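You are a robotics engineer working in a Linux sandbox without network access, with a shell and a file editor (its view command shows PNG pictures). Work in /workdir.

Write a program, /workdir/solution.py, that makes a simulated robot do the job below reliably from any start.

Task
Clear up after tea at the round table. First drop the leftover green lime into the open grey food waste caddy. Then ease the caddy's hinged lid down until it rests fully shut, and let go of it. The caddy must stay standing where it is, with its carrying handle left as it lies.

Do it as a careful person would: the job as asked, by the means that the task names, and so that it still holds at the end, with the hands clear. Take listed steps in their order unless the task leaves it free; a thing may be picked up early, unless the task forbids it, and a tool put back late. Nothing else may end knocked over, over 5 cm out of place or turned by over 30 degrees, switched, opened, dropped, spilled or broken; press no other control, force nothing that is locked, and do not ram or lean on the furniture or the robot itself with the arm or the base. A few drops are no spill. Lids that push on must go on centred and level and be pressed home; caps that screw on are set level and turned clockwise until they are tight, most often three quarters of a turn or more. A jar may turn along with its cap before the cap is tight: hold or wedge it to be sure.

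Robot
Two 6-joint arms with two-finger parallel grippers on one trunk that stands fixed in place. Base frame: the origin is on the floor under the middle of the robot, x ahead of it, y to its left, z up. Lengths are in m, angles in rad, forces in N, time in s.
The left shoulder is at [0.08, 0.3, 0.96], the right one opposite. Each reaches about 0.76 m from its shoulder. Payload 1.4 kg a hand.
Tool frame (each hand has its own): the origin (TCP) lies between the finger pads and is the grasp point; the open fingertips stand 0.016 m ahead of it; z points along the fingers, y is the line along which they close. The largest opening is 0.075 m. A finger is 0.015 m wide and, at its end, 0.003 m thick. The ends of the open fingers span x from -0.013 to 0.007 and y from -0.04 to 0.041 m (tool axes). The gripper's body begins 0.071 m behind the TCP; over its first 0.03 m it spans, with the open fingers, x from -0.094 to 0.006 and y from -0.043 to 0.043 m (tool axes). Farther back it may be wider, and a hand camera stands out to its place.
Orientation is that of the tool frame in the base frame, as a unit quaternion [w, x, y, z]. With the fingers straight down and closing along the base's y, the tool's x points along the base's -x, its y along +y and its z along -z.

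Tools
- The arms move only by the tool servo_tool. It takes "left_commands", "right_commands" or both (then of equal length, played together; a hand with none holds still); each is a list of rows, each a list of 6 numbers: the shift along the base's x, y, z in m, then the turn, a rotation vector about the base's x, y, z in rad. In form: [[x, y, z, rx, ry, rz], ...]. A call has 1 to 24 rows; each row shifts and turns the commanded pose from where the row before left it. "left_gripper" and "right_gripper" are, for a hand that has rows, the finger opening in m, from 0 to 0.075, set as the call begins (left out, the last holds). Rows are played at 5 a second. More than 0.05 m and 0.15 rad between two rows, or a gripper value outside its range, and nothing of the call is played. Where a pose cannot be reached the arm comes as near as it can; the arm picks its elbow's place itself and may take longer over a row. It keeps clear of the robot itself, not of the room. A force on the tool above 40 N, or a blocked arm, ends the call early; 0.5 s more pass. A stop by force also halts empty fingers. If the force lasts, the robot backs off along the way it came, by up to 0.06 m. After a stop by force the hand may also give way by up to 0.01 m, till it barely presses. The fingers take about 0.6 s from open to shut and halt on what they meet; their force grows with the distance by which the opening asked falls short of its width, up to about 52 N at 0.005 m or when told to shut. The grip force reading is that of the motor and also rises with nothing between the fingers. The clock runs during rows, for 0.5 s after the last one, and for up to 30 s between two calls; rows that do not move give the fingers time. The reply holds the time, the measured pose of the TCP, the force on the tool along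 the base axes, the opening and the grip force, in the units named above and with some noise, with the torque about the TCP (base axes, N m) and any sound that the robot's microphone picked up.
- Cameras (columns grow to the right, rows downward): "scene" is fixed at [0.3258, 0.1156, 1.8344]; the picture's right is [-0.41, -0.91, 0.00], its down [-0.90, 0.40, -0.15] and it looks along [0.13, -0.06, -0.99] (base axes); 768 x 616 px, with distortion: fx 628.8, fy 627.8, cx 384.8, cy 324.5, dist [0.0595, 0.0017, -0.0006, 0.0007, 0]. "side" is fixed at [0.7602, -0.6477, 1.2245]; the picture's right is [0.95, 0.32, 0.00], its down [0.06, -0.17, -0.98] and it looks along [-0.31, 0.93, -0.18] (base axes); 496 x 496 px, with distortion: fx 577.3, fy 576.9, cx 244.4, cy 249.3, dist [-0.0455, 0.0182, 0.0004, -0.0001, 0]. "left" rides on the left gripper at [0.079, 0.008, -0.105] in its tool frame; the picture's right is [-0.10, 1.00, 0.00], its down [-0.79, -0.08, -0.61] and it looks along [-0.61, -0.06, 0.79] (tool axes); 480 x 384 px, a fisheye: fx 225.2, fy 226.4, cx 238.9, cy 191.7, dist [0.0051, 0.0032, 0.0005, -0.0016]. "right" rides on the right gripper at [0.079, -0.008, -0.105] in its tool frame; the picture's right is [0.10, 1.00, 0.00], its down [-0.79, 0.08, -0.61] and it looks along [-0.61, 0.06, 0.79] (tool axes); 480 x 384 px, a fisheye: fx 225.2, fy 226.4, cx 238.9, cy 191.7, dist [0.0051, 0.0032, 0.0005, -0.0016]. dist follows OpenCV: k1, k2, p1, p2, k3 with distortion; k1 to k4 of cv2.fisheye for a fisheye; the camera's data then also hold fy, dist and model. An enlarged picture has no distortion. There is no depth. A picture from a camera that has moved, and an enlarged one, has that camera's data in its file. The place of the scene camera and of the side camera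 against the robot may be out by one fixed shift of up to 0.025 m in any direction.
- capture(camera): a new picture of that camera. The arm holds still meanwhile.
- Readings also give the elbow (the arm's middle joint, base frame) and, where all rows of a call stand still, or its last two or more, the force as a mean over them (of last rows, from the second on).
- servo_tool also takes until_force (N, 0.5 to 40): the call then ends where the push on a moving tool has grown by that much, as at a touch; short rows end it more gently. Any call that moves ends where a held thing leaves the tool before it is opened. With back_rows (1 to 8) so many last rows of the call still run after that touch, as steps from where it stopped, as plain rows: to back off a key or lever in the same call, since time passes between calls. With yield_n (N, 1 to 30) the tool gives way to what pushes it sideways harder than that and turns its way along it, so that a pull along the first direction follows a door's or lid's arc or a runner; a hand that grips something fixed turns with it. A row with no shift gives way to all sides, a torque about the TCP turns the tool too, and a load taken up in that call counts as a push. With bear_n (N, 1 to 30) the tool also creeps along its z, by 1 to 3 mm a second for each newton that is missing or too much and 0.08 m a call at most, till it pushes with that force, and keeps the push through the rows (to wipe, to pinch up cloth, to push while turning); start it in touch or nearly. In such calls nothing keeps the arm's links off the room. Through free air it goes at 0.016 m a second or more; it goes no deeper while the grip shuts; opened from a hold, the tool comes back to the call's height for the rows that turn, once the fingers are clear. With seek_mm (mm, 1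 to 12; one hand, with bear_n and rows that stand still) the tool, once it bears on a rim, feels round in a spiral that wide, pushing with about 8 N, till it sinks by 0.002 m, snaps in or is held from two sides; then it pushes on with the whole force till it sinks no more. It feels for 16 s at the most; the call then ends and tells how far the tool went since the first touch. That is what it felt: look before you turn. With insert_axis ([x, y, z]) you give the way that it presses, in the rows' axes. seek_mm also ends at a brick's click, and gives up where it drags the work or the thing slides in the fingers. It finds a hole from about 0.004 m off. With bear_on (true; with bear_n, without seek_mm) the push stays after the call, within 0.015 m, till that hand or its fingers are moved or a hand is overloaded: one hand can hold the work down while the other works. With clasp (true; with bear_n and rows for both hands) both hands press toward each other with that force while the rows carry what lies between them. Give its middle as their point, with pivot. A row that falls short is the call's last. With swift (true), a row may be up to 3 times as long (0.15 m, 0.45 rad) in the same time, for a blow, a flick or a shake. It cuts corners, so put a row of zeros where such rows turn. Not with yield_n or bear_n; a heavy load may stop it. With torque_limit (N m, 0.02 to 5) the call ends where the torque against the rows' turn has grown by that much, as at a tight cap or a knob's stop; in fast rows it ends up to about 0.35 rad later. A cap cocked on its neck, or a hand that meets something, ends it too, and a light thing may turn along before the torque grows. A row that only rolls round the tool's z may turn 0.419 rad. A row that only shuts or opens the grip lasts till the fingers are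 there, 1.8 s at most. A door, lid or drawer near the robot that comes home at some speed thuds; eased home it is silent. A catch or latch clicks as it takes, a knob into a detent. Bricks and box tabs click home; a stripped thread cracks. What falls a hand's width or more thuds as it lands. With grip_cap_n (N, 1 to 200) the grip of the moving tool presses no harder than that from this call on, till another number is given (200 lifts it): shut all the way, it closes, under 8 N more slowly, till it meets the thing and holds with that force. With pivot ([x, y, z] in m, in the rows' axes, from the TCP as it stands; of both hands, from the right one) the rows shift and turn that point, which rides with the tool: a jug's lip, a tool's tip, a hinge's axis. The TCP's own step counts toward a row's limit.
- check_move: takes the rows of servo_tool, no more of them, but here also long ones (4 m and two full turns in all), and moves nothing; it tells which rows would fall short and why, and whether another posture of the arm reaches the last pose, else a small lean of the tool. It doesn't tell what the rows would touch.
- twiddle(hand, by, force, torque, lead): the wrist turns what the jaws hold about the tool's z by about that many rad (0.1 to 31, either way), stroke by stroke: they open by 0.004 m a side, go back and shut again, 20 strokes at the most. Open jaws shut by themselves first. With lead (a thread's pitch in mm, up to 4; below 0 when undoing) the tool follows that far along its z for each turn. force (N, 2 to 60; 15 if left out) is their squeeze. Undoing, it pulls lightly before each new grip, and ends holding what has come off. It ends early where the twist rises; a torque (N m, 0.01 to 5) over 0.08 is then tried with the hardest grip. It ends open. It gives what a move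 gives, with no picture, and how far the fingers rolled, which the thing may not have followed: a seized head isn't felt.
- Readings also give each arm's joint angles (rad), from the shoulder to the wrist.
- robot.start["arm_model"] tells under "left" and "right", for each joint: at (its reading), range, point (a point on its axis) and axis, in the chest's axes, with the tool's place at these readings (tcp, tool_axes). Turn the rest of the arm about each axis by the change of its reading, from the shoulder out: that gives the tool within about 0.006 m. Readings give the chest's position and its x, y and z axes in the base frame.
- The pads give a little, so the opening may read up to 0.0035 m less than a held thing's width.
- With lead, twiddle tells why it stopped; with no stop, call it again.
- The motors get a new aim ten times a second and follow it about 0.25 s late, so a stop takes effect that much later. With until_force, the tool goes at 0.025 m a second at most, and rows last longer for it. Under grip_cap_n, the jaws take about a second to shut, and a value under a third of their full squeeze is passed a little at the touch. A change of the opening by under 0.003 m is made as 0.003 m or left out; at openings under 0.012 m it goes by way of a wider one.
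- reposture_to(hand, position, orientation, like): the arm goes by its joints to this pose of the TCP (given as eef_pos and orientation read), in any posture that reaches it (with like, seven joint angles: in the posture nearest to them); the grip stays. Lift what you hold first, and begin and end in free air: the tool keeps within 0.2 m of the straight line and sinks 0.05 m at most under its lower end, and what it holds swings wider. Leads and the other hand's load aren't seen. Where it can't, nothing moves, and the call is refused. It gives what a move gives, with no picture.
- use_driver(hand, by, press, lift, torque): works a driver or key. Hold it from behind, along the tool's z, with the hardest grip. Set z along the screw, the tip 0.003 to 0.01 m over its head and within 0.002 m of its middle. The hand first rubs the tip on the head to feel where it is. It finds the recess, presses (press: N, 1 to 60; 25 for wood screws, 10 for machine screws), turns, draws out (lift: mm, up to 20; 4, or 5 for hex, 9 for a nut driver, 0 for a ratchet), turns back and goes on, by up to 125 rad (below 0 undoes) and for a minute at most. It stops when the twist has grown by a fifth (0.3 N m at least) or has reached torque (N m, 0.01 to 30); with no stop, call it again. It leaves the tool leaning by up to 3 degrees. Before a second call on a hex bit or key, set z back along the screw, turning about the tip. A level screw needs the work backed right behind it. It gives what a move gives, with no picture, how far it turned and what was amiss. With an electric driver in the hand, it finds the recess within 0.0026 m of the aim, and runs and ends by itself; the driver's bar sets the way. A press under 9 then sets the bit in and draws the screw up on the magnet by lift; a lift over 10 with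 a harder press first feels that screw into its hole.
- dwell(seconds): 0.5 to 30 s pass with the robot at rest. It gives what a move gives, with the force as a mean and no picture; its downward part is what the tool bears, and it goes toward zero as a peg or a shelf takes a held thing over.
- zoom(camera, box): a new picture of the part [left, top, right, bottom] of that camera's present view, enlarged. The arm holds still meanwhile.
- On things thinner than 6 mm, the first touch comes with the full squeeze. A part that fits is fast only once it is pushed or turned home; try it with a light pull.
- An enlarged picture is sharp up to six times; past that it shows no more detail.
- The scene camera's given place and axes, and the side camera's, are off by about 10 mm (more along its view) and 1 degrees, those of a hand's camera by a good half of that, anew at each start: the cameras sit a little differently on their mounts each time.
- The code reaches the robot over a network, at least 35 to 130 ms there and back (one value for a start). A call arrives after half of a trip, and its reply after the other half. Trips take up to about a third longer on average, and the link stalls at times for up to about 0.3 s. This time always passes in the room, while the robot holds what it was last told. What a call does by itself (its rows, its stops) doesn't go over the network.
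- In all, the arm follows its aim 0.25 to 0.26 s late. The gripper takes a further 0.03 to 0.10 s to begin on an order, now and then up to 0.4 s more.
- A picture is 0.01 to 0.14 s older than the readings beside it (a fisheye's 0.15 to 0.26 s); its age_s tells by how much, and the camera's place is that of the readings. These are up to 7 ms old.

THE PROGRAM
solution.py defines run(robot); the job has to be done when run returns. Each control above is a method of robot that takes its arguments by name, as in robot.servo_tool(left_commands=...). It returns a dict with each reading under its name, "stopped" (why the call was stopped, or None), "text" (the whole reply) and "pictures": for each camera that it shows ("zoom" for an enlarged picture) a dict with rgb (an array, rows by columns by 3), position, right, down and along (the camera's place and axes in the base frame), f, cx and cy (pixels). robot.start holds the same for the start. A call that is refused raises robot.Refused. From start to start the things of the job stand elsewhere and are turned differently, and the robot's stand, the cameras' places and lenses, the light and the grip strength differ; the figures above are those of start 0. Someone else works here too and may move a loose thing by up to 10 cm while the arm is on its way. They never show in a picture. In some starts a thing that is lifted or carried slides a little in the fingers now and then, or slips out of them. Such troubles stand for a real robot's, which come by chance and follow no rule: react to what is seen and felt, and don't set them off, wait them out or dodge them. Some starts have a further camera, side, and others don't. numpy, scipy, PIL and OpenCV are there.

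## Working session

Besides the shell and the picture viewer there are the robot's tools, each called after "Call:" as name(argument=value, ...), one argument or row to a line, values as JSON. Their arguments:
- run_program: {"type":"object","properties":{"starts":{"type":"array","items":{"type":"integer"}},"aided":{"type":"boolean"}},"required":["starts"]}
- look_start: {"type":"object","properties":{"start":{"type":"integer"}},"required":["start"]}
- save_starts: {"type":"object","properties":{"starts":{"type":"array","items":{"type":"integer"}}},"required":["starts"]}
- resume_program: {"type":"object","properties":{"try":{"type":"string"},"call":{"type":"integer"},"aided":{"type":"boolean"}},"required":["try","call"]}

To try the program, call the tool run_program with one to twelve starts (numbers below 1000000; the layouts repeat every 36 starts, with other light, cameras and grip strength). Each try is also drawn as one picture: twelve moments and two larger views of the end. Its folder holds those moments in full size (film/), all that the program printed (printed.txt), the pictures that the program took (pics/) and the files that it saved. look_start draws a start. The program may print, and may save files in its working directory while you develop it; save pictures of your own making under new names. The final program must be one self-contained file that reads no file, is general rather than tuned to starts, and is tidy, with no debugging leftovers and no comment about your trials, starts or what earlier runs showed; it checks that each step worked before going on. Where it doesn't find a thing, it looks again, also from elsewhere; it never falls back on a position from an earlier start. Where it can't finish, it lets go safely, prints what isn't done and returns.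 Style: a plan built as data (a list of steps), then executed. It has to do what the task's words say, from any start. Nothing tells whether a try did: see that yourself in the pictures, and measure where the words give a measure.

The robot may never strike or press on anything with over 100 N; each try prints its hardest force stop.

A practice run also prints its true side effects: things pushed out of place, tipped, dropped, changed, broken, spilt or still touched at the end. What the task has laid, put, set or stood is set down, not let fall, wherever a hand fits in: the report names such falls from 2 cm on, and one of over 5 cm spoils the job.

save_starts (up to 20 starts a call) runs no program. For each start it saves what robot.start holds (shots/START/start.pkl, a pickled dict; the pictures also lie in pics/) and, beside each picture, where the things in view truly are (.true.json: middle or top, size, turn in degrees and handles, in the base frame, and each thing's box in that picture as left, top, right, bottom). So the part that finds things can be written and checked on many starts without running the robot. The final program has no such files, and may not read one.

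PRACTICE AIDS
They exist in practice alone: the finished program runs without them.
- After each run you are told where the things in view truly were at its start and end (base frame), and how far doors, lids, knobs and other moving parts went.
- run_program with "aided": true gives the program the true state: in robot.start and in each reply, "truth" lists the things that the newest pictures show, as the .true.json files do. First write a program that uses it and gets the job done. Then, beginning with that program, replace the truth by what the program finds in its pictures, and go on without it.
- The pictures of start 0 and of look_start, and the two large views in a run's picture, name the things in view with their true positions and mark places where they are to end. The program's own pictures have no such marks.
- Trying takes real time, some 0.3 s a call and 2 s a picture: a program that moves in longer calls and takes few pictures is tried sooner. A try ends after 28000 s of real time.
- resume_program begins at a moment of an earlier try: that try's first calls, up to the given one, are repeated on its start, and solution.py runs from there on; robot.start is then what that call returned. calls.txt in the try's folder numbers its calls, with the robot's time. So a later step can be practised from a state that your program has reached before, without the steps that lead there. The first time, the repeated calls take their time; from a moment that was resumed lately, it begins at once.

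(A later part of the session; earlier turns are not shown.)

```bash
cd /workdir; cat src/30_vision.py
```

```text
# ---------------------------------------------------------------- seeing

# The estimate's vector: the caddy's x, y and turn, the table's height, the lid's angle, the lime's
# middle, each camera's shift and tilt on its mount, and each arm's true minus read joint angles.
CADDY, TABLE, LID, LIME = np.arange(3), 3, 4, np.arange(5, 8)
MOUNT = {name: 8 + 6 * i + np.arange(6) for i, name in enumerate(["scene", *HANDS])}
SLACK = {hand: 26 + 6 * i + np.arange(6) for i, hand in enumerate(HANDS)}
SIZE = 38
GOOD_MATCH = 0.55

# The caddy's body and lid as [inset, height] profiles swept round the rim.
BODY_PROFILE = [(WALL_FOOT + 0.004, 0.0), (WALL_FOOT, 0.004), (WALL_TOP, RIM_Z - RIM_DEPTH),
                (0.0, RIM_Z - RIM_DEPTH), (0.0, RIM_Z - 0.002), (0.002, RIM_Z),
                (RIM_WIDTH, RIM_Z), (RIM_WIDTH + 0.004, RIM_Z - 0.04)]
LID_PROFILE = [(0.004, HINGE[2]), (0.0, HINGE[2] + 0.003), (0.0005, HINGE[2] + 0.008),
               (0.005, HINGE[2] + LID_THICK)]
# A finger's outline as its hand's camera sees it, in the tool's frame, y from the inner face.
FINGER_OUTLINE = np.array([
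    [0.007, 0.0236, -0.068], [0.007, 0.0235, -0.05], [0.007, 0.0173, -0.035], [0.007, 0.007, -0.01],
    [0.007, 0.0034, 0.0122], [0.0115, -0.0002, 0.016], [-0.0034, -0.0002, 0.013], [-0.0156, 0.0, 0.0],
    [-0.0323, 0.0012, -0.018], [-0.0445, 0.0019, -0.033]])


def spread(start, end, spacing):
    count = max(1, int(round(np.linalg.norm(end - start) / spacing)))
    return start + (np.arange(count)[:, None] + 0.5) / count * (end - start)


class Shell:
    """Points on the edges of a swept profile, each with the normals of the faces that meet there."""

    def __init__(self, profile, crease=None):
        rings = np.array([rim_ring(*level) for level in profile])
        onward = np.roll(rings, -1, 1)
        faces = unit(np.cross(onward[:-1] - rings[:-1], rings[1:] - rings[:-1]))
        below = np.concatenate([np.broadcast_to(-UP, faces[:1].shape), faces])
        above = np.concatenate([faces, np.broadcast_to(UP, faces[:1].shape)])
        last = len(rings) - (crease is not None)
        edges = [(rings[k, j], onward[k, j], below[k, j], above[k, j], k == crease)
                 for k in range(last) for j in range(rings.shape[1])]
        edges += [(rings[k, j], rings[k + 1, j], faces[k, j - 1], faces[k, j], False)
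                  for k in range(last - 1) for j in range(rings.shape[1])
                  if np.linalg.norm(rings[k, j] - rings[k + 1, j]) > 0.006]
        rows = [np.concatenate([point, unit(end - start), one, other, [sharp]])
                for start, end, one, other, sharp in edges for point in spread(start, end, 0.009)]
        self.points, self.along, self.one, self.other, sharp = np.split(np.array(rows), [3, 6, 9, 12], 1)
        self.sharp = sharp[:, 0] > 0

    def outline(self, eye):
        sight = eye - self.points
        one, other = (sight * self.one).sum(1) > 0, (sight * self.other).sum(1) > 0
        shown = (one != other) | (self.sharp & one)
        return self.points[shown], self.along[shown]


BODY_SHELL, LID_SHELL = Shell(BODY_PROFILE, crease=6), Shell(LID_PROFILE)


def to_world(x, points):
    return points @ about(2, x[2]).T + [x[0], x[1], x[TABLE]]


def to_caddy(x, points):
    return (points - [x[0], x[1], x[TABLE]]) @ about(2, x[2])


def caddy_shift(x, y):
    """How far apart two estimates have the caddy's rim."""
    return np.linalg.norm(to_world(x, rim_ring(0, 0)) - to_world(y, rim_ring(0, 0)), axis=1).max()


class View:
    """One picture, with the readings that belong to it."""

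    def __init__(self, name, reply, mount=None):
        self.name, self.lens, self.mount = name, reply["pictures"][name], mount
        self.axes = lens_axes(self.lens)
        self.joints = {hand: read_joints(reply, hand) for hand in HANDS}
        self.opening = {hand: reply[hand + "_opening"] for hand in HANDS}
        self.rgb = cv2.GaussianBlur(np.asarray(self.lens["rgb"], np.float32), (0, 0), 0.8)
        grey = self.rgb.mean(2)
        level = cv2.GaussianBlur(grey, (0, 0), 2.5) + 20
        red, green, blue = np.moveaxis(self.rgb / (grey[..., None] + 15), 2, 0)
        slopes = np.array([[cv2.Sobel(layer, cv2.CV_32F, dx, 1 - dx, scale=0.125) * gain
                            for layer, gain in [(grey, 1 / level), (red - green, 1.0), (green - blue, 0.5)]]
                           for dx in (1, 0)])
        self.tensor = np.dstack([(slopes[i] * slopes[j]).sum(0) for i, j in [(0, 0), (0, 1), (1, 1)]])
        self.edge_maps = {}

    def pose(self, x):
        """The camera's place and axes (right, down, along) under the estimate x."""
        error = x[MOUNT[self.name]]
        if self.name not in HANDS:
            return self.lens["position"] + self.axes @ error[:3], self.axes @ turn(error[3:])
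        place, axes = forward(self.name, self.joints[self.name] + x[SLACK[self.name]])
        return place + axes @ (self.mount[0] + error[:3]), axes @ self.mount[1] @ turn(error[3:])

    def bulge(self, radius):
        """How much the lens stretches a picture radius (an angle, for a fisheye)."""
        k = np.asarray(self.lens.get("dist", np.zeros(5)))
        k = k if self.lens.get("model") == "fisheye" else k[[0, 1, 4]]
        return 1 + sum(c * radius ** (2 * i + 2) for i, c in enumerate(k))

    def project(self, x, points):
        eye, axes = self.pose(x)
        seen = (points - eye) @ axes
        off_axis = np.maximum(np.linalg.norm(seen[..., :2], axis=-1), 1e-9)
        angle = np.arctan2(off_axis, seen[..., 2])
        radius = np.minimum(angle, 1.6) if self.lens.get("model") == "fisheye" else np.tan(np.minimum(angle, 1.0))
        flat = seen[..., :2] * (radius * self.bulge(radius) / off_axis)[..., None]
        return flat * [self.lens["f"], self.lens.get("fy", self.lens["f"])] + self.middle()

    def rays(self, x, pixels):
        flat = (pixels - self.middle()) / [self.lens["f"], self.lens.get("fy", self.lens["f"])]
        radius = bent = np.linalg.norm(flat, axis=-1, keepdims=True)
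        for _ in range(4):
            radius = bent / self.bulge(radius)
        angle = radius if self.lens.get("model") == "fisheye" else np.arctan(radius)
        return np.concatenate([unit(flat) * np.sin(angle), np.cos(angle)], -1) @ self.pose(x)[1].T

    def middle(self):
        return np.array([self.lens["cx"], self.lens["cy"]])

    def contains(self, pixels):
        height, width = self.rgb.shape[:2]
        inside = ((pixels > 3) & (pixels < [width - 4, height - 4])).all(-1)
        if self.lens.get("model") == "fisheye":
            inside &= np.linalg.norm(pixels - self.middle(), axis=-1) < width / 2 - 10
        return inside

    def behind_robot(self, x, points):
        eye, hidden = self.pose(x)[0], np.zeros(len(points), bool)
        for hand in HANDS:
            q = self.joints[hand] + x[SLACK[hand]]
            if hand == self.name:
                place, axes = forward(hand, q)
                mask = np.zeros(self.rgb.shape[:2], np.uint8)
                for part in hand_parts(self.opening[hand]):
                    cv2.fillConvexPoly(mask, cv2.convexHull(np.int32(self.project(x, place + part @ axes.T))), 1)
                hidden |= self.sample(cv2.dilate(mask, np.ones((9, 9))), self.project(x, points)[None])[0] > 0
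            else:
                centres, radii = arm_balls(hand, q, self.opening[hand])
                sight = unit(points - eye)
                depth = np.clip(sight @ (centres - eye).T, 0, np.linalg.norm(points - eye, axis=1)[:, None])
                hidden |= (np.linalg.norm(eye + depth[..., None] * sight[:, None] - centres, axis=2) < radii + 0.008).any(1)
        return hidden

    def sample(self, image, pixels):
        pixels = pixels.astype(np.float32)
        return cv2.remap(image, pixels[..., 0], pixels[..., 1], cv2.INTER_LINEAR)

    def edge_map(self, blur):
        """Edge strength from 0 to 1 for each of eight directions across the edge."""
        if blur not in self.edge_maps:
            angles = np.arange(8) * np.pi / 8
            maps = edge_strength(self.tensor[None], np.column_stack([np.cos(angles), np.sin(angles)])[:, None, None])
            self.edge_maps[blur] = np.array([cv2.GaussianBlur(np.float32(m / (m + 0.04)), (0, 0), blur) for m in maps])
        return self.edge_maps[blur]


def hand_parts(opening):
    """Corners of the convex parts of a hand that its own camera sees: two fingers, body and motor."""
    def box(*sides):
        return np.stack(np.meshgrid(*[np.linspace(*side, 3) for side in sides]), -1).reshape(-1, 3)
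    finger = np.vstack([FINGER_OUTLINE, box((-0.09, 0.007), (0, 0.024), (-0.068, -0.068))]) + [0, opening / 2, 0]
    return [finger, finger * [1, -1, 1], box((-0.094, 0.006), (-0.045, 0.045), (-0.1, -0.066)),
            box((-0.07, -0.02), (-0.028, 0.028), (-0.19, -0.1))]


def lens_axes(lens):
    return Rotation.from_matrix(np.column_stack([lens["right"], lens["down"], lens["along"]])).as_matrix()


def edge_strength(tensor, normals):
    """How much more the picture changes across an edge with these normals than along it."""
    nx, ny = normals[..., 0], normals[..., 1]
    across = tensor[..., 0] * nx * nx + 2 * tensor[..., 1] * nx * ny + tensor[..., 2] * ny * ny
    lengthways = tensor[..., 0] + tensor[..., 2] - across
    return np.maximum(np.sqrt(np.abs(across)) - np.sqrt(np.abs(lengthways)), 0)


def caddy_outline(view, x):
    """The caddy's edges in view: a function from an estimate to their points, and their directions."""
    eye = to_caddy(x, view.pose(x)[0])
    body, body_along = BODY_SHELL.outline(eye)
    lid, lid_along = LID_SHELL.outline(swing(eye, -x[LID]))
    points = np.vstack([body, swing(lid, x[LID])])
    along = np.vstack([body_along, lid_along @ about(0, x[LID])])
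    on_lid = np.arange(len(points)) >= len(body)
    sight = points[:, None] + unit(eye - points)[:, None] * np.arange(0.006, 0.3, 0.007)[:, None]
    shown = ((body_distance(sight).min(1) > -0.002) & ((lid_distance(sight, x[LID]).min(1) > 0) | on_lid)
             & ~view.behind_robot(x, to_world(x, points)) & view.contains(view.project(x, to_world(x, points))))
    body, lid = body[shown[~on_lid]], lid[shown[on_lid]]
    return (lambda y: to_world(y, np.vstack([body, swing(lid, y[LID])]))), along[shown] @ about(2, x[2]).T


def finger_outline(view, x):
    """As caddy_outline, for the fingers of the hand that carries the camera."""
    hand, points, along = view.name, [], []
    for side in (1, -1):
        corners = (FINGER_OUTLINE + [0, view.opening[hand] / 2, 0]) * [1, side, 1]
        for start, end in zip(corners, corners[1:]):
            run = spread(start, end, 0.003)
            points += list(run)
            along += [unit(end - start)] * len(run)

    def placed(y):
        place, axes = forward(hand, view.joints[hand] + y[SLACK[hand]])
        return place + np.array(points) @ axes.T
    return placed, np.array(along) @ forward(hand, view.joints[hand] + x[SLACK[hand]])[1].T


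def linearise(view, x, outline, free):
    """An outline's pixels, its normals, and how the pixels move with the free parts of the estimate."""
    placed, along = outline(view, x)
    pixels = view.project(x, placed(x))
    normals = unit(view.project(x, placed(x) + 1e-4 * along) - pixels)[:, ::-1] * [1, -1]
    nudged = x + 1e-5 * np.eye(SIZE)[free]
    slopes = np.stack([view.project(y, placed(y)) - pixels for y in nudged], -1) / 1e-5
    return pixels, normals, slopes


def nearest_edges(view, pixels, normals, reach):
    """The offset along each normal to the likeliest edge within reach, and its weight."""
    steps = np.arange(-reach - 1, reach + 1.01, 0.5)
    line = pixels[:, None] + normals[:, None] * steps[:, None]
    strength = edge_strength(view.sample(view.tensor, line), normals[:, None])
    before, here, after = strength[:, :-2], strength[:, 1:-1], strength[:, 2:]
    appeal = ((here >= before) & (here > after)) * here / (here + 0.03) * np.exp(-(steps[1:-1] / reach) ** 2)
    best = np.arange(len(pixels)), appeal.argmax(1)
    bend = np.minimum(before[best] - 2 * here[best] + after[best], -1e-9)
    offsets = steps[1:-1][best[1]] + np.clip(0.25 * (before[best] - after[best]) / bend, -0.5, 0.5)
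    return offsets, (appeal[best] > 0) * here[best] ** 2 / (here[best] ** 2 + 0.025 ** 2)


def snap(view, start, prior, stiffness, outline, free, reaches):
    """Pull an outline onto the picture's edges: the estimate, what the edges tell, and the match."""
    x, told, match = start.copy(), 0 * stiffness, 0.0
    for reach in reaches:
        if len(outline(view, x)[1]) < 25:
            return x, 0 * stiffness, 0.0
        pixels, normals, slopes = linearise(view, x, outline, free)
        offsets, weights = nearest_edges(view, pixels, normals, reach)
        rows, step = np.einsum("ni,nik->nk", normals, slopes), np.zeros(len(free))
        for _ in range(4):
            misses = offsets - rows @ step
            trust = weights / (1 + (misses / (0.4 * reach)) ** 2) ** 2 / 2.0 ** 2
            told = rows.T @ (rows * trust[:, None])
            step = np.linalg.solve(told + stiffness, rows.T @ (trust * offsets) + stiffness @ (prior - x)[free])
        x[free] += step
        match = np.mean(weights * np.exp(-0.5 * misses ** 2))
    return x, told, match


def likely_starts(view, x, doubt, outline, free, count):
    """Estimates, drawn within the doubt, that lay the outline best on the picture's edges."""
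    if len(outline(view, x)[1]) < 25:
        return []
    pixels, normals, slopes = linearise(view, x, outline, free)
    direction = np.round(np.arctan2(normals[:, 1], normals[:, 0]) / (np.pi / 8)).astype(int) % 8
    root, random = np.linalg.cholesky(doubt), np.random.default_rng(0)
    slopes = (slopes @ root).reshape(-1, len(free))
    blur_of_draw = np.sqrt((slopes ** 2).sum(1).mean())
    draws = random.normal(size=(4000, len(free))) * 1.2
    groups = np.arange(len(draws))
    for blur in (4.0, 2.5, 1.5, 1.0):
        moved = np.round(pixels + (draws @ slopes.T).reshape(len(draws), -1, 2)).astype(int)
        moved = np.clip(moved, 0, np.array(view.rgb.shape[1::-1]) - 1)
        scores = view.edge_map(blur)[direction, moved[..., 1], moved[..., 0]].mean(1)
        order = np.argsort(-scores + 0.001 * (draws ** 2).sum(1))
        best = order[np.sort(np.unique(groups[order], return_index=True)[1])][:4 * count]
        kept, groups = draws[best], np.repeat(np.arange(len(best)), 100)
        draws = kept[groups] + random.normal(size=(len(groups), len(free))) * min(0.7, 0.7 * blur / blur_of_draw)
    return [x + np.eye(SIZE)[free].T @ root @ draw for draw in kept[:count]]


class Estimate:
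    """The vector x and its covariance, refined picture by picture."""

    def __init__(self):
        self.x, sigma = np.zeros(SIZE), np.zeros(SIZE)
        self.x[0], self.x[TABLE], self.x[LID] = 0.55, TABLE_Z, LID_OPEN
        sigma[CADDY], sigma[TABLE], sigma[LID], sigma[LIME] = 1.0, 0.003, 0.8 * DEG, 1.0
        for name, index in MOUNT.items():
            sigma[index[:3]] = 0.0045 if name in HANDS else [0.013, 0.013, 0.022]
            sigma[index[3:]] = (0.45 if name in HANDS else 0.7) * DEG
        for index in SLACK.values():
            self.x[index] = np.array([0, 0.3, 0.4, 0.7, 0, 0]) * DEG
            sigma[index] = np.array([0.8, 0.9, 1.0, 1.5, 1.5, 1.5]) * DEG
        self.cov = np.diag(sigma ** 2)

    def loosen(self, index, sigma):
        self.cov[index, index] += np.square(sigma)

    def assume(self, index, value, sigma):
        self.x[index] = value
        self.cov[index, :] = self.cov[:, index] = 0
        self.loosen(index, sigma)

    def free_for(self, view, outline):
        if outline is finger_outline:
            return MOUNT[view.name]
        return np.concatenate([CADDY, [TABLE, LID], MOUNT[view.name], SLACK.get(view.name, CADDY[:0])])

    def doubt(self, view, outline):
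        free = self.free_for(view, outline)
        return self.cov[np.ix_(free, free)]

    def best_fit(self, view, outline, starts=None):
        """The best match of an outline from several starts, without changing the estimate."""
        free, doubt = self.free_for(view, outline), self.doubt(view, outline)
        stiffness = np.linalg.inv(doubt)
        if starts is None:
            starts = [self.x] + likely_starts(view, self.x, doubt, outline, free, 5)

        def merit(fit):
            change = (fit[0] - self.x)[free]
            return fit[2] - 0.003 * change @ stiffness @ change
        rough = max((snap(view, start, self.x, stiffness, outline, free, (4, 3, 2)) for start in starts), key=merit)
        return snap(view, rough[0], self.x, stiffness, outline, free, (3, 2, 2))

    def absorb(self, view, outline, least, starts=None):
        """Take in what a picture shows of an outline, if it matches at least that well."""
        free, doubt = self.free_for(view, outline), self.doubt(view, outline)
        x, told, match = self.best_fit(view, outline, starts)
        if match >= least:
            gain = self.cov[:, free] @ np.linalg.inv(doubt)
            self.x = self.x + gain @ (x - self.x)[free]
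            cov = self.cov - gain @ (doubt - np.linalg.inv(np.linalg.inv(doubt) + told)) @ gain.T
            self.cov = (cov + cov.T) / 2
        return match >= least

    def observe(self, predict, value, sigma):
        """Take in a measurement, given how it follows from the vector."""
        expected = predict(self.x)
        slopes = np.array([predict(y) - expected for y in self.x + 1e-6 * np.eye(SIZE)]).T / 1e-6
        gain = self.cov @ slopes.T @ np.linalg.inv(slopes @ self.cov @ slopes.T + np.diag(np.square(sigma)))
        self.x = self.x + gain @ (value - expected)
        cov = self.cov - gain @ slopes @ self.cov
        self.cov = (cov + cov.T) / 2

    def knows_caddy(self):
        return bool(self.cov[2, 2] < 0.5)

    def spot_caddy(self, view, lids=None):
        """Search a whole picture from above for the caddy, with its lid as it was or at one of these angles."""
        known = self.knows_caddy()
        poses = [pose for pose in rim_candidates(view, self.x) if not known or np.cos(pose[2] - self.x[2]) > 0.5]
        trial, fits = copy.deepcopy(self), []
        for lid in lids or [self.x[LID]]:
            for pose in poses + [self.x[CADDY]] * known:
                trial.assume([*CADDY, LID], [*pose, lid], [0.007, 0.007, 0.05, 1.5 * DEG])
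                x, _, match = trial.best_fit(view, caddy_outline)
                fits.append((x, match, len(caddy_outline(view, x)[1])))
        best, _, edges = max(fits, key=lambda fit: (fit[1] - 0.35) * fit[2])
        trial = copy.deepcopy(self)
        if abs(best[LID] - self.x[LID]) > 5 * DEG:
            trial.assume(LID, best[LID], 2 * DEG)
        if known and caddy_shift(self.x, best) < 0.01:
            trial.loosen(CADDY, [0.002, 0.002, 0.01])
            trial.x[2] += 2 * np.pi * np.round((best[2] - trial.x[2]) / (2 * np.pi))
        else:
            trial.assume(CADDY, best[CADDY], [0.1, 0.1, 0.5])
        fewest, least = (70, 0.48) if known else (140, 0.53)
        found = edges >= fewest and trial.absorb(view, caddy_outline, least, [best])
        if found:
            self.x, self.cov = trial.x, trial.cov
        return found

    def check_caddy(self, view, least=0.42):
        """Take in the caddy's outline from a hand's picture. A weak match is first searched more widely."""
        self.loosen(CADDY, [0.001, 0.001, 0.004])
        if self.absorb(view, caddy_outline, GOOD_MATCH):
            return True
        wide = copy.deepcopy(self)
        wide.loosen(SLACK[view.name], 1.2 * DEG)
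        if wide.absorb(view, caddy_outline, GOOD_MATCH + 0.05):
            self.x, self.cov = wide.x, wide.cov
            return True
        return least < GOOD_MATCH and self.absorb(view, caddy_outline, least)

    def spot_lime(self, view, unmoved=False):
        """Search a picture for a green ball of the lime's size at the table's height.

        Where the lime is known not to have moved since it was last seen, it corrects the hand's place.
        """
        eye = view.pose(self.x)[0]
        for pixel, radius, filled in sorted(green_balls(view, self.x), key=lambda ball: -ball[2]):
            ray = view.rays(self.x, pixel)
            far = (self.x[TABLE] + LIME_Z - eye[2]) / min(ray[2], -0.01)
            place = eye + far * ray
            inside = beyond_rim(to_caddy(self.x, place)) < -0.02
            whole = filled > 0.55 and 0.78 < radius * far / LIME_RADIUS < 1.25
            if (whole or inside and 0.4 < radius * far / LIME_RADIUS < 1.25) and 0.2 < place[0] < 1 and abs(place[1]) < 0.5:
                error, apart = radius * (0.05 if filled > 0.78 else 0.2), np.linalg.norm(place - self.x[LIME])
                if unmoved and apart < 0.08:
                    self.loosen(LIME, 0.002)
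                    self.loosen(SLACK[view.name], 0.4 * apart)
                else:
                    self.assume(LIME, place, 0.1)
                self.observe(lambda y: np.array([*view.project(y, y[LIME]), y[LIME[2]] - y[TABLE],
                                                 LIME_RADIUS / np.linalg.norm(y[LIME] - view.pose(y)[0])]),
                             [*pixel, LIME_Z, radius], [error * view.lens["f"]] * 2 + [0.002, 1.2 * error])
                return True
        return False


def hand_mount(reply, hand):
    """Where a hand's camera is said to sit, in its tool's frame."""
    place, axes = forward(hand, read_joints(reply, hand))
    lens = reply["pictures"][hand]
    return (lens["position"] - place) @ axes, axes.T @ lens_axes(lens)


class TopView:
    """The edges that an overhead picture shows, laid on a level grid at some height."""

    CELL, BORDER = 0.003, 60

    def __init__(self, view, x, height):
        self.grid = np.stack(np.meshgrid(np.arange(0.1, 1.0, self.CELL), np.arange(-0.55, 0.55, self.CELL),
                                         [height], indexing="ij"), -1)[:, :, 0]
        pixels = view.project(x, self.grid)
        steps = unit(np.array([np.gradient(pixels, axis=i) for i in (0, 1)]))
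        self.rgb, tensor, self.maps = view.sample(view.rgb, pixels), view.sample(view.tensor, pixels), []
        for angle in np.arange(12) * np.pi / 12:
            strength = edge_strength(tensor, unit(np.cos(angle) * steps[0] + np.sin(angle) * steps[1]))
            self.maps.append(np.pad(cv2.GaussianBlur(np.float32(strength / (strength + 0.04)), (0, 0), 1.3),
                                    self.BORDER))

    def score(self, rings):
        """How well closed lines of points match, with their origin at each place of the grid."""
        edges = [(point, end - start) for ring in rings for start, end in zip(ring, np.roll(ring, -1, 0))
                 for point in spread(start, end, 0.014)]
        total = np.zeros(self.grid.shape[:2], np.float32)
        for point, along in edges:
            i, j = self.BORDER + np.round(point[:2] / self.CELL).astype(int)
            across = int(round(np.arctan2(along[1], along[0]) / (np.pi / 12) + 6)) % 12
            total += self.maps[across][i:i + total.shape[0], j:j + total.shape[1]]
        return total / len(edges)


def rim_candidates(view, x, count=4):
    """Poses of the caddy, both ways round, at which an overhead picture shows something like its rim."""
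    top, yaws, found = TopView(view, x, x[TABLE] + RIM_Z), np.arange(0, np.pi, 5 * DEG), []
    scores = np.array([top.score([rim_ring(inset, 0) @ about(2, -yaw) for inset in (0.0, RIM_WIDTH)]) for yaw in yaws])
    for _ in range(count):
        k, i, j = np.unravel_index(scores.argmax(), scores.shape)
        scores[(k + np.arange(-4, 5)) % len(yaws), max(i - 6, 0):i + 7, max(j - 6, 0):j + 7] = 0
        found += [[*top.grid[i, j, :2], yaws[k] + flip] for flip in (0, -np.pi)]
    return found


def find_cups(view, x):
    """The places of the pale round rims that an overhead picture shows at a teacup's height."""
    top, found = TopView(view, x, x[TABLE] + CUP_HEIGHT), []
    scores = top.score([about(2, np.arange(24) * np.pi / 12)[:, :, 0] * CUP_RADIUS])
    red, green, _ = np.moveaxis(cv2.blur(top.rgb, (15, 15)), 2, 0)
    scores *= (green > 0.7 * red) & (green > 80)
    for _ in range(4):
        i, j = np.unravel_index(scores.argmax(), scores.shape)
        if scores[i, j] > 0.43 and beyond_rim(to_caddy(x, top.grid[i, j])) > 0.02:
            found.append(top.grid[i, j, :2])
        scores[max(i - 20, 0):i + 21, max(j - 20, 0):j + 21] = 0
    return found


def green_balls(view, x):
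    """Round lime-green patches: each one's pixel, its angular radius, and how much of a disc it fills."""
    red, green, blue = np.moveaxis(view.rgb, 2, 0)
    purity = (2 * green - red - blue) / (green + 8)
    lit = (2 * green - red - blue > 30) & (green > 0.93 * red) & (blue < 0.66 * green)
    mask = np.uint8(binary_fill_holes(lit | (purity > 0.55)))
    mask = cv2.morphologyEx(mask, cv2.MORPH_OPEN, cv2.getStructuringElement(cv2.MORPH_ELLIPSE, (5, 5)))
    found = []
    for contour in cv2.findContours(mask, cv2.RETR_EXTERNAL, cv2.CHAIN_APPROX_NONE)[0]:
        patch = cv2.drawContours(np.zeros_like(mask), [contour], 0, 1, -1) > 0
        if patch.sum() < 60 or np.median(purity[patch]) < 0.7:
            continue
        rays = view.rays(x, contour[:, 0].astype(float))
        sight = unit(rays.mean(0))
        across = np.linalg.svd(sight[None])[2][1:]
        flat = np.float32(1000 * rays @ across.T)
        middle, outer = cv2.minEnclosingCircle(flat)
        filled = min(cv2.contourArea(cv2.convexHull(flat)), 1.25 * cv2.contourArea(flat)) / (np.pi * outer ** 2)
        pixel = view.project(x, view.pose(x)[0] + sight + np.array(middle) @ across / 1000)
        found.append((pixel, outer / 1000 * max(filled, 0.85) ** 0.5, filled))
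    return [ball for ball in found if ball[2] > 0.35]
```

```bash
cd /workdir; cat src/40_plan.py
```

```text
# ---------------------------------------------------------------- planning

AMPLE_ROOM, AMPLE_GAP, LEAST_LEEWAY = 0.25, 0.035, 0.15
UNSEEN_RADIUS, UNSEEN_HEIGHT = 0.3, 0.39
STAND_OFF = 0.085
PINCH_JAWS, PINCH_DEPTH, PINCH_PULL = 0.064, -0.018, 0.11
LID_JAWS, LID_LOW = 0.032, 14 * DEG
ANY_TURN = np.array([[80, 195], [-75, 75], [-110, 110]]) * DEG


def wrist_axes(hand, place, turns):
    """Tool axes from a pitch, a swivel and a roll, counted from the arm's way out to the place."""
    out = place - shoulder_axis(hand)
    return (about(2, np.arctan2(out[..., 1], out[..., 0])) @ about(1, turns[..., 0])
            @ about(0, turns[..., 1]) @ about(2, turns[..., 2]))


def grasp_pose(hand, x, grasp, back=0.0, pull=0.0):
    """The tool round the lime, drawn back from it, or pulled toward its shoulder. grasp: three turns and a depth."""
    axes, depth = wrist_axes(hand, x[LIME], grasp), grasp[..., 3]
    place = x[LIME] + (0.004 + 0.3 * depth)[..., None] * axes[..., 0] + (depth - back)[..., None] * axes[..., 2]
    return place + np.multiply.outer(pull, unit((shoulder_axis(hand) - x[LIME]) * (1 - UP))), axes


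def drop_pose(hand, x, drop):
    """The tool over the caddy's mouth. drop: three turns and a place in the caddy's frame."""
    place = to_world(x, drop[..., 3:])
    return place, wrist_axes(hand, place, drop)


def lid_pose(x, hold, angle, back=0.0):
    """The jaws round the edge of the lid at this angle, or drawn back from it.

    hold: which side of the lid, how far round its front corner, which way up the hand is, and the
    hand's swivel, tilt and roll against the lid, first with the lid open and then with it low.
    """
    side, corner = np.sign(hold[..., 0]), np.maximum(hold[..., 1], 0) * np.pi / 2
    reach = RIM_CORNER - 0.007
    point = np.stack([side * (RIM_HALF[0] - RIM_CORNER + reach * np.cos(corner)),
                      RIM_CORNER - RIM_HALF[1] - reach * np.sin(corner) - 0.04 * np.minimum(hold[..., 1], 0),
                      np.full(side.shape, HINGE[2] + LID_THICK / 2)], -1)
    share = np.clip((LID_OPEN - np.asarray(angle)) / (LID_OPEN - LID_LOW), 0, 1)[..., None]
    swivel, tilt, roll = np.moveaxis(hold[..., 3:6] + share * (hold[..., 6:9] - hold[..., 3:6]), -1, 0)
    axes = (about(2, x[2]) @ about(0, -angle) @ about(2, np.arctan2(np.sin(corner), -side * np.cos(corner)) + swivel)
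            @ about(1, np.pi / 2 + tilt) @ about(2, np.sign(hold[..., 2]) * np.pi / 2 + roll))
    return to_world(x, swing(point, angle)) - np.asarray(back)[..., None] * axes[..., 2], axes


def press_pose(hand, x, press, above=0.0):
    """The shut fingertips on the lid, or above it. press: three turns and a place on the lid."""
    spot = np.concatenate([press[..., 3:], np.full_like(press[..., :1], HINGE[2] + LID_THICK + 0.004)], -1)
    spot = to_world(x, swing(spot, LID_ON_CATCH))
    axes = wrist_axes(hand, spot, press)
    return spot - axes @ FINGERTIP + np.asarray(above)[..., None] * UP, axes


def lookout_pose(hand, x, lookout):
    """The tool with its camera at a place. lookout: three turns and that place in the caddy's frame."""
    eye = to_world(x, lookout[..., 3:])
    axes = wrist_axes(hand, eye, lookout)
    return eye - axes @ CAMERA, axes


def search(rate, bounds):
    """The best parameters within the bounds by rounds of random draws, after their merit.

    rate gives each draw's leeway and cost. The merit is -inf where too little leeway is left.
    """
    low, high = np.array(bounds).T
    random = np.random.default_rng(0)
    draws = random.uniform(low, high, (600 * len(low), len(low)))
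    for width in (0.12, 0.07, 0.04, 0.02, 0.0):
        leeway, cost = rate(draws)
        best = np.argsort(cost - leeway)[:15]
        near = draws[best].repeat(20, 0) + random.normal(size=(300, len(low))) * width * (high - low)
        draws = np.vstack([draws[best], np.clip(near, low, high)])
    return (leeway - cost)[best[0]] if leeway[best[0]] > LEAST_LEEWAY else -np.inf, draws[0]


class Planner:
    """Finds poses and routes for one arm that keep clear of the things as they were last seen."""

    def __init__(self, hand, start, estimate, cups, other_arm, lime_lies):
        self.hand, self.start, self.cups, self.lime_lies = hand, start, cups, lime_lies
        self.x, self.knows_caddy = estimate.x, estimate.knows_caddy()
        centres, radii = other_arm
        keep = (radii > 0.018) | (np.arange(len(radii)) % 6 == 0)
        self.other_arm = centres[keep], radii[keep] + 0.015

    def gaps(self, q, opening, lid=None, load=False):
        """For each thing, the gap between it and each of the arm's balls."""
        centres, radii = arm_balls(self.hand, q, opening, load)
        local = to_caddy(self.x, centres)
        arm = (cdist(centres.reshape(-1, 3), self.other_arm[0]) - self.other_arm[1]).min(1).reshape(local.shape[:-1])
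        things = {"table": local[..., 2], "body": body_distance(local, hollow=True), "handle": handle_distance(local),
                  "lid": lid_distance(local, np.asarray(self.x[LID] if lid is None else lid)[..., None]),
                  "arm": arm, "plate": slab_distance(centres[..., 0] - PLATE_FRONT, centres[..., 2], 0, PLATE_TOP),
                  "trunk": centres[..., 0] - 0.13 + (radii > 0.04), "room": 0.56 - np.abs(centres[..., 1])}
        for number, cup in enumerate(self.cups):
            sideways = np.linalg.norm(centres[..., :2] - cup, axis=-1) - CUP_RADIUS - 0.012
            things[number] = slab_distance(sideways, local[..., 2], 0, CUP_HEIGHT)
        if not self.knows_caddy:
            sideways = np.linalg.norm(local[..., :2], axis=-1) - UNSEEN_RADIUS
            things["unseen"] = slab_distance(sideways, local[..., 2], 0, UNSEEN_HEIGHT)
        if self.lime_lies:
            things["lime"] = np.linalg.norm(centres - self.x[LIME], axis=-1) - LIME_RADIUS
        return {name: distance - radii for name, distance in things.items()}

    def clearance(self, q, opening, lid=None, load=False, close=None):
        """The least gap. close names the things that the fingers may come nearer to, and how near."""
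        gaps = self.gaps(q, opening, lid, load)
        for name, near in (close or {}).items():
            gaps[name][..., :FINGERS] = AMPLE_GAP + 6 * (gaps[name][..., :FINGERS] - near)
        return np.min([gap.min(-1) for gap in gaps.values()], 0)

    def rate(self, poses, cost, opening, **options):
        """For runs of poses: their leeway, and their cost with that of the way there.

        The leeway is 1 where joints and gaps have ample room all along, and 0 where they have none.
        """
        q, room = inverse(self.hand, *poses)
        jump = np.abs(np.diff(q, axis=1, prepend=q[:, :1])).max(2)
        room = np.minimum(np.minimum(room, 1.1 - jump).min(1) / AMPLE_ROOM, 1)
        leeway, hopeful = room - 10, np.argsort(-room, kind="stable")[:600]
        gap = self.clearance(q[hopeful], opening, **options).min(1) / AMPLE_GAP
        leeway[hopeful] = np.minimum(room[hopeful], gap)
        return leeway, cost + 0.2 * np.linalg.norm((q[:, 0] - self.start) * LEVER, axis=1)

    def grasp(self):
        def rate(draws):
            poses = grasp_pose(self.hand, self.x, draws[:, None], np.array([STAND_OFF, 0.03, 0.0]))
            axes = poses[1][:, 0]
            cost = (0.6 * np.abs(axes[:, 2, 1]) + 0.1 * (1 + axes[:, 2, 2]) + 0.03 * np.abs(draws[:, 1:3]).sum(1)
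                    - 15 * draws[:, 3])
            return self.rate(poses, cost, FULLY_OPEN, close={"table": 0.006, "lime": 0.0})
        return search(rate, [*ANY_TURN, [-0.006, 0.008]])

    def pinch(self):
        """As grasp, for a lime at the end of the arm's reach: the hand lies on its side, low over the table."""
        backs, pulls = STAND_OFF * np.array([1, 0, 0, 0, 1]), PINCH_PULL * np.array([0, 0, 0.5, 1, 1])

        def rate(draws):
            return self.rate(grasp_pose(self.hand, self.x, draws[:, None], backs, pulls), -20 * draws[:, 3],
                             2 * LIME_RADIUS, close={"table": 0.0, "lime": -0.005})
        merit, pinch = search(rate, [*np.array([[127, 130], [-20, 20], [-110, 110]]) * DEG, [-0.05, PINCH_DEPTH]])
        return merit, np.append(pinch[:3], PINCH_DEPTH)

    def fetch(self):
        """As grasp, with a merit that also counts the way from there to the caddy's mouth."""
        merit, grasp = self.grasp()
        if np.isinf(merit):
            return merit, grasp
        laden = copy.copy(self)
        laden.start = inverse(self.hand, *grasp_pose(self.hand, self.x, grasp, STAND_OFF))[0]
        laden.lime_lies = False
        drop_merit, drop = laden.drop()
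        try:
            way = laden.route(drop_pose(self.hand, self.x, drop), 2 * LIME_RADIUS, load=True)
        except Failed:
            return -np.inf, grasp
        return merit + 0.3 * drop_merit - 0.5 * self.toil(way), grasp

    def drop(self):
        def rate(draws):
            poses = drop_pose(self.hand, self.x, draws[:, None])
            cost = 1.5 * (draws[:, 5] - 0.16) + 4 * np.linalg.norm(draws[:, 3:5], axis=1) + poses[1][:, 0, 2, 1] ** 2
            return self.rate(poses, cost, FULLY_OPEN, load=True)
        return search(rate, [*ANY_TURN, [-0.04, 0.04], [-0.035, 0.025], [0.16, 0.3]])

    def hold(self):
        angles = np.append([self.x[LID]] * 2, np.array([90, 70, 50, 30, 18, 10, 10]) * DEG)
        backs = np.array([STAND_OFF, 0, 0, 0, 0, 0, 0, 0, 0.05])

        def rate(draws):
            cost = draws[:, 3:] ** 2 @ [0.15, 0.3, 0.3, 0.15, 0.8, 2.0] - 0.2 * np.minimum(draws[:, 1], 0)
            return self.rate(lid_pose(self.x, draws[:, None], angles, backs), cost, LID_JAWS,
                             lid=angles, close={"lid": 0.004, "body": 0.002})
        turns = np.array([[-50, 50], [-30, 30], [-30, 30], [-50, 50], [-5, 30], [-15, 15]]) * DEG
        return search(rate, [[-1, 1], [-1, 1], [-1, 1], *turns])

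    def press(self):
        def rate(draws):
            poses = press_pose(self.hand, self.x, draws[:, None], np.array([0.04, 0.0]))
            cost = 0.5 * (1 + poses[1][:, 0, 2, 2]) + 2 * np.abs(draws[:, 3]) + 4 * (draws[:, 4] + 0.058)
            return self.rate(poses, cost, 0.0, lid=LID_ON_CATCH, close={"lid": -0.001, "body": 0.0, "handle": 0.0})
        return search(rate, [*ANY_TURN, [-0.055, 0.055], [-0.058, -0.02]])

    def lookout(self, eye, target):
        def rate(draws):
            poses = lookout_pose(self.hand, self.x, draws[:, None])
            sight = unit(to_world(self.x, target) - to_world(self.x, draws[:, 3:]))
            off_middle = np.einsum("ni,nij->nj", sight, poses[1][:, 0]) - [-0.2, 0, 1]
            return self.rate(poses, off_middle ** 2 @ [3, 0.7, 1], FULLY_OPEN)
        return search(rate, [*ANY_TURN, *(np.array(eye)[:, None] + [[-0.04, 0.04], [-0.04, 0.04], [-0.1, 0.1]])])

    def jaw_angle(self, q):
        """The angle of a lid that would lie midway between the jaws."""
        local = to_caddy(self.x, forward(self.hand, q)[0]) - HINGE
        return np.arctan2(local[2], -local[1]) - 2 * DEG

    def lid_on_finger(self, q, opening):
        """The angle at which the lid rests on the lower finger."""
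        angles = self.jaw_angle(q) - np.linspace(0, 10, 41) * DEG
        free = self.gaps(np.tile(q, (len(angles), 1)), opening, angles)["lid"].min(1) > 0
        return max(angles[np.cumprod(free).sum() - 1] if free[0] else angles[10], LID_ON_CATCH)

    def toil(self, path):
        """How long a way is, and how high it leads."""
        length = np.linalg.norm(np.diff(path, axis=0) * LEVER, axis=1).sum()
        return length + 2 * (forward(self.hand, path)[0][:, 2].max() - self.x[TABLE] - RIM_Z)

    def route(self, pose, opening, load=False):
        """Joint angles on the way to a pose, with a wide berth except where its two ends have none."""
        goal = inverse(self.hand, *pose)[0]
        ends, random = np.array([self.start, goal]), np.random.default_rng(0)
        at_ends = self.clearance(ends, opening, load=load)

        def advance(start, end):
            """The last clear joint angles on the straight way, and whether those are its end."""
            q = np.linspace(start, end, 2 + int(np.linalg.norm((end - start) * LEVER) / 0.01))
            berth = np.minimum((at_ends + 0.1 * cdist(q * LEVER, ends * LEVER)).min(1), AMPLE_GAP) - 0.004
            clear = np.cumprod(self.clearance(q, opening, load=load) >= berth).sum()
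            return q[max(clear - 1, 0)], clear == len(q)

        def grow(tree, aim):
            """Lengthen the tree's nearest branch toward the aim."""
            branch = tree[np.argmin(cdist([branch[-1] * LEVER for branch in tree], [aim * LEVER]))]
            q, arrived = advance(branch[-1], aim)
            tree.append(branch + [q if arrived else 0.2 * branch[-1] + 0.8 * q])
            return arrived

        def shortened(path):
            for _ in range(120):
                at = np.sort(random.uniform(0, len(path) - 1, 2))
                (i, j), (a, b) = at.astype(int), [path[int(t)] + t % 1 * (path[int(t) + 1] - path[int(t)]) for t in at]
                if i < j and advance(a, b)[1]:
                    path = path[:i + 1] + [a, b] + path[j + 1:]

        if advance(*ends)[1]:
            return ends
        trees, found = [[[self.start]], [[goal]]], []
        for attempt in range(3000):
            side = attempt % 2
            aim = ends[side] + random.uniform() * (ends[1 - side] - ends[side]) + random.normal(size=6) * 0.55
            grow(trees[side], np.clip(aim, EASY_LOW, EASY_HIGH))
            if grow(trees[1 - side], trees[side][-1][-1]):
                found.append(shortened(trees[0][-1] + trees[1][-1][-2::-1]))
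                trees = [[[self.start]], [[goal]]]
                if len(found) == 4 or attempt > 600:
                    break
        if not found:
            raise Failed(f"the {self.hand} arm has no clear way")
        return min(found, key=self.toil)
```

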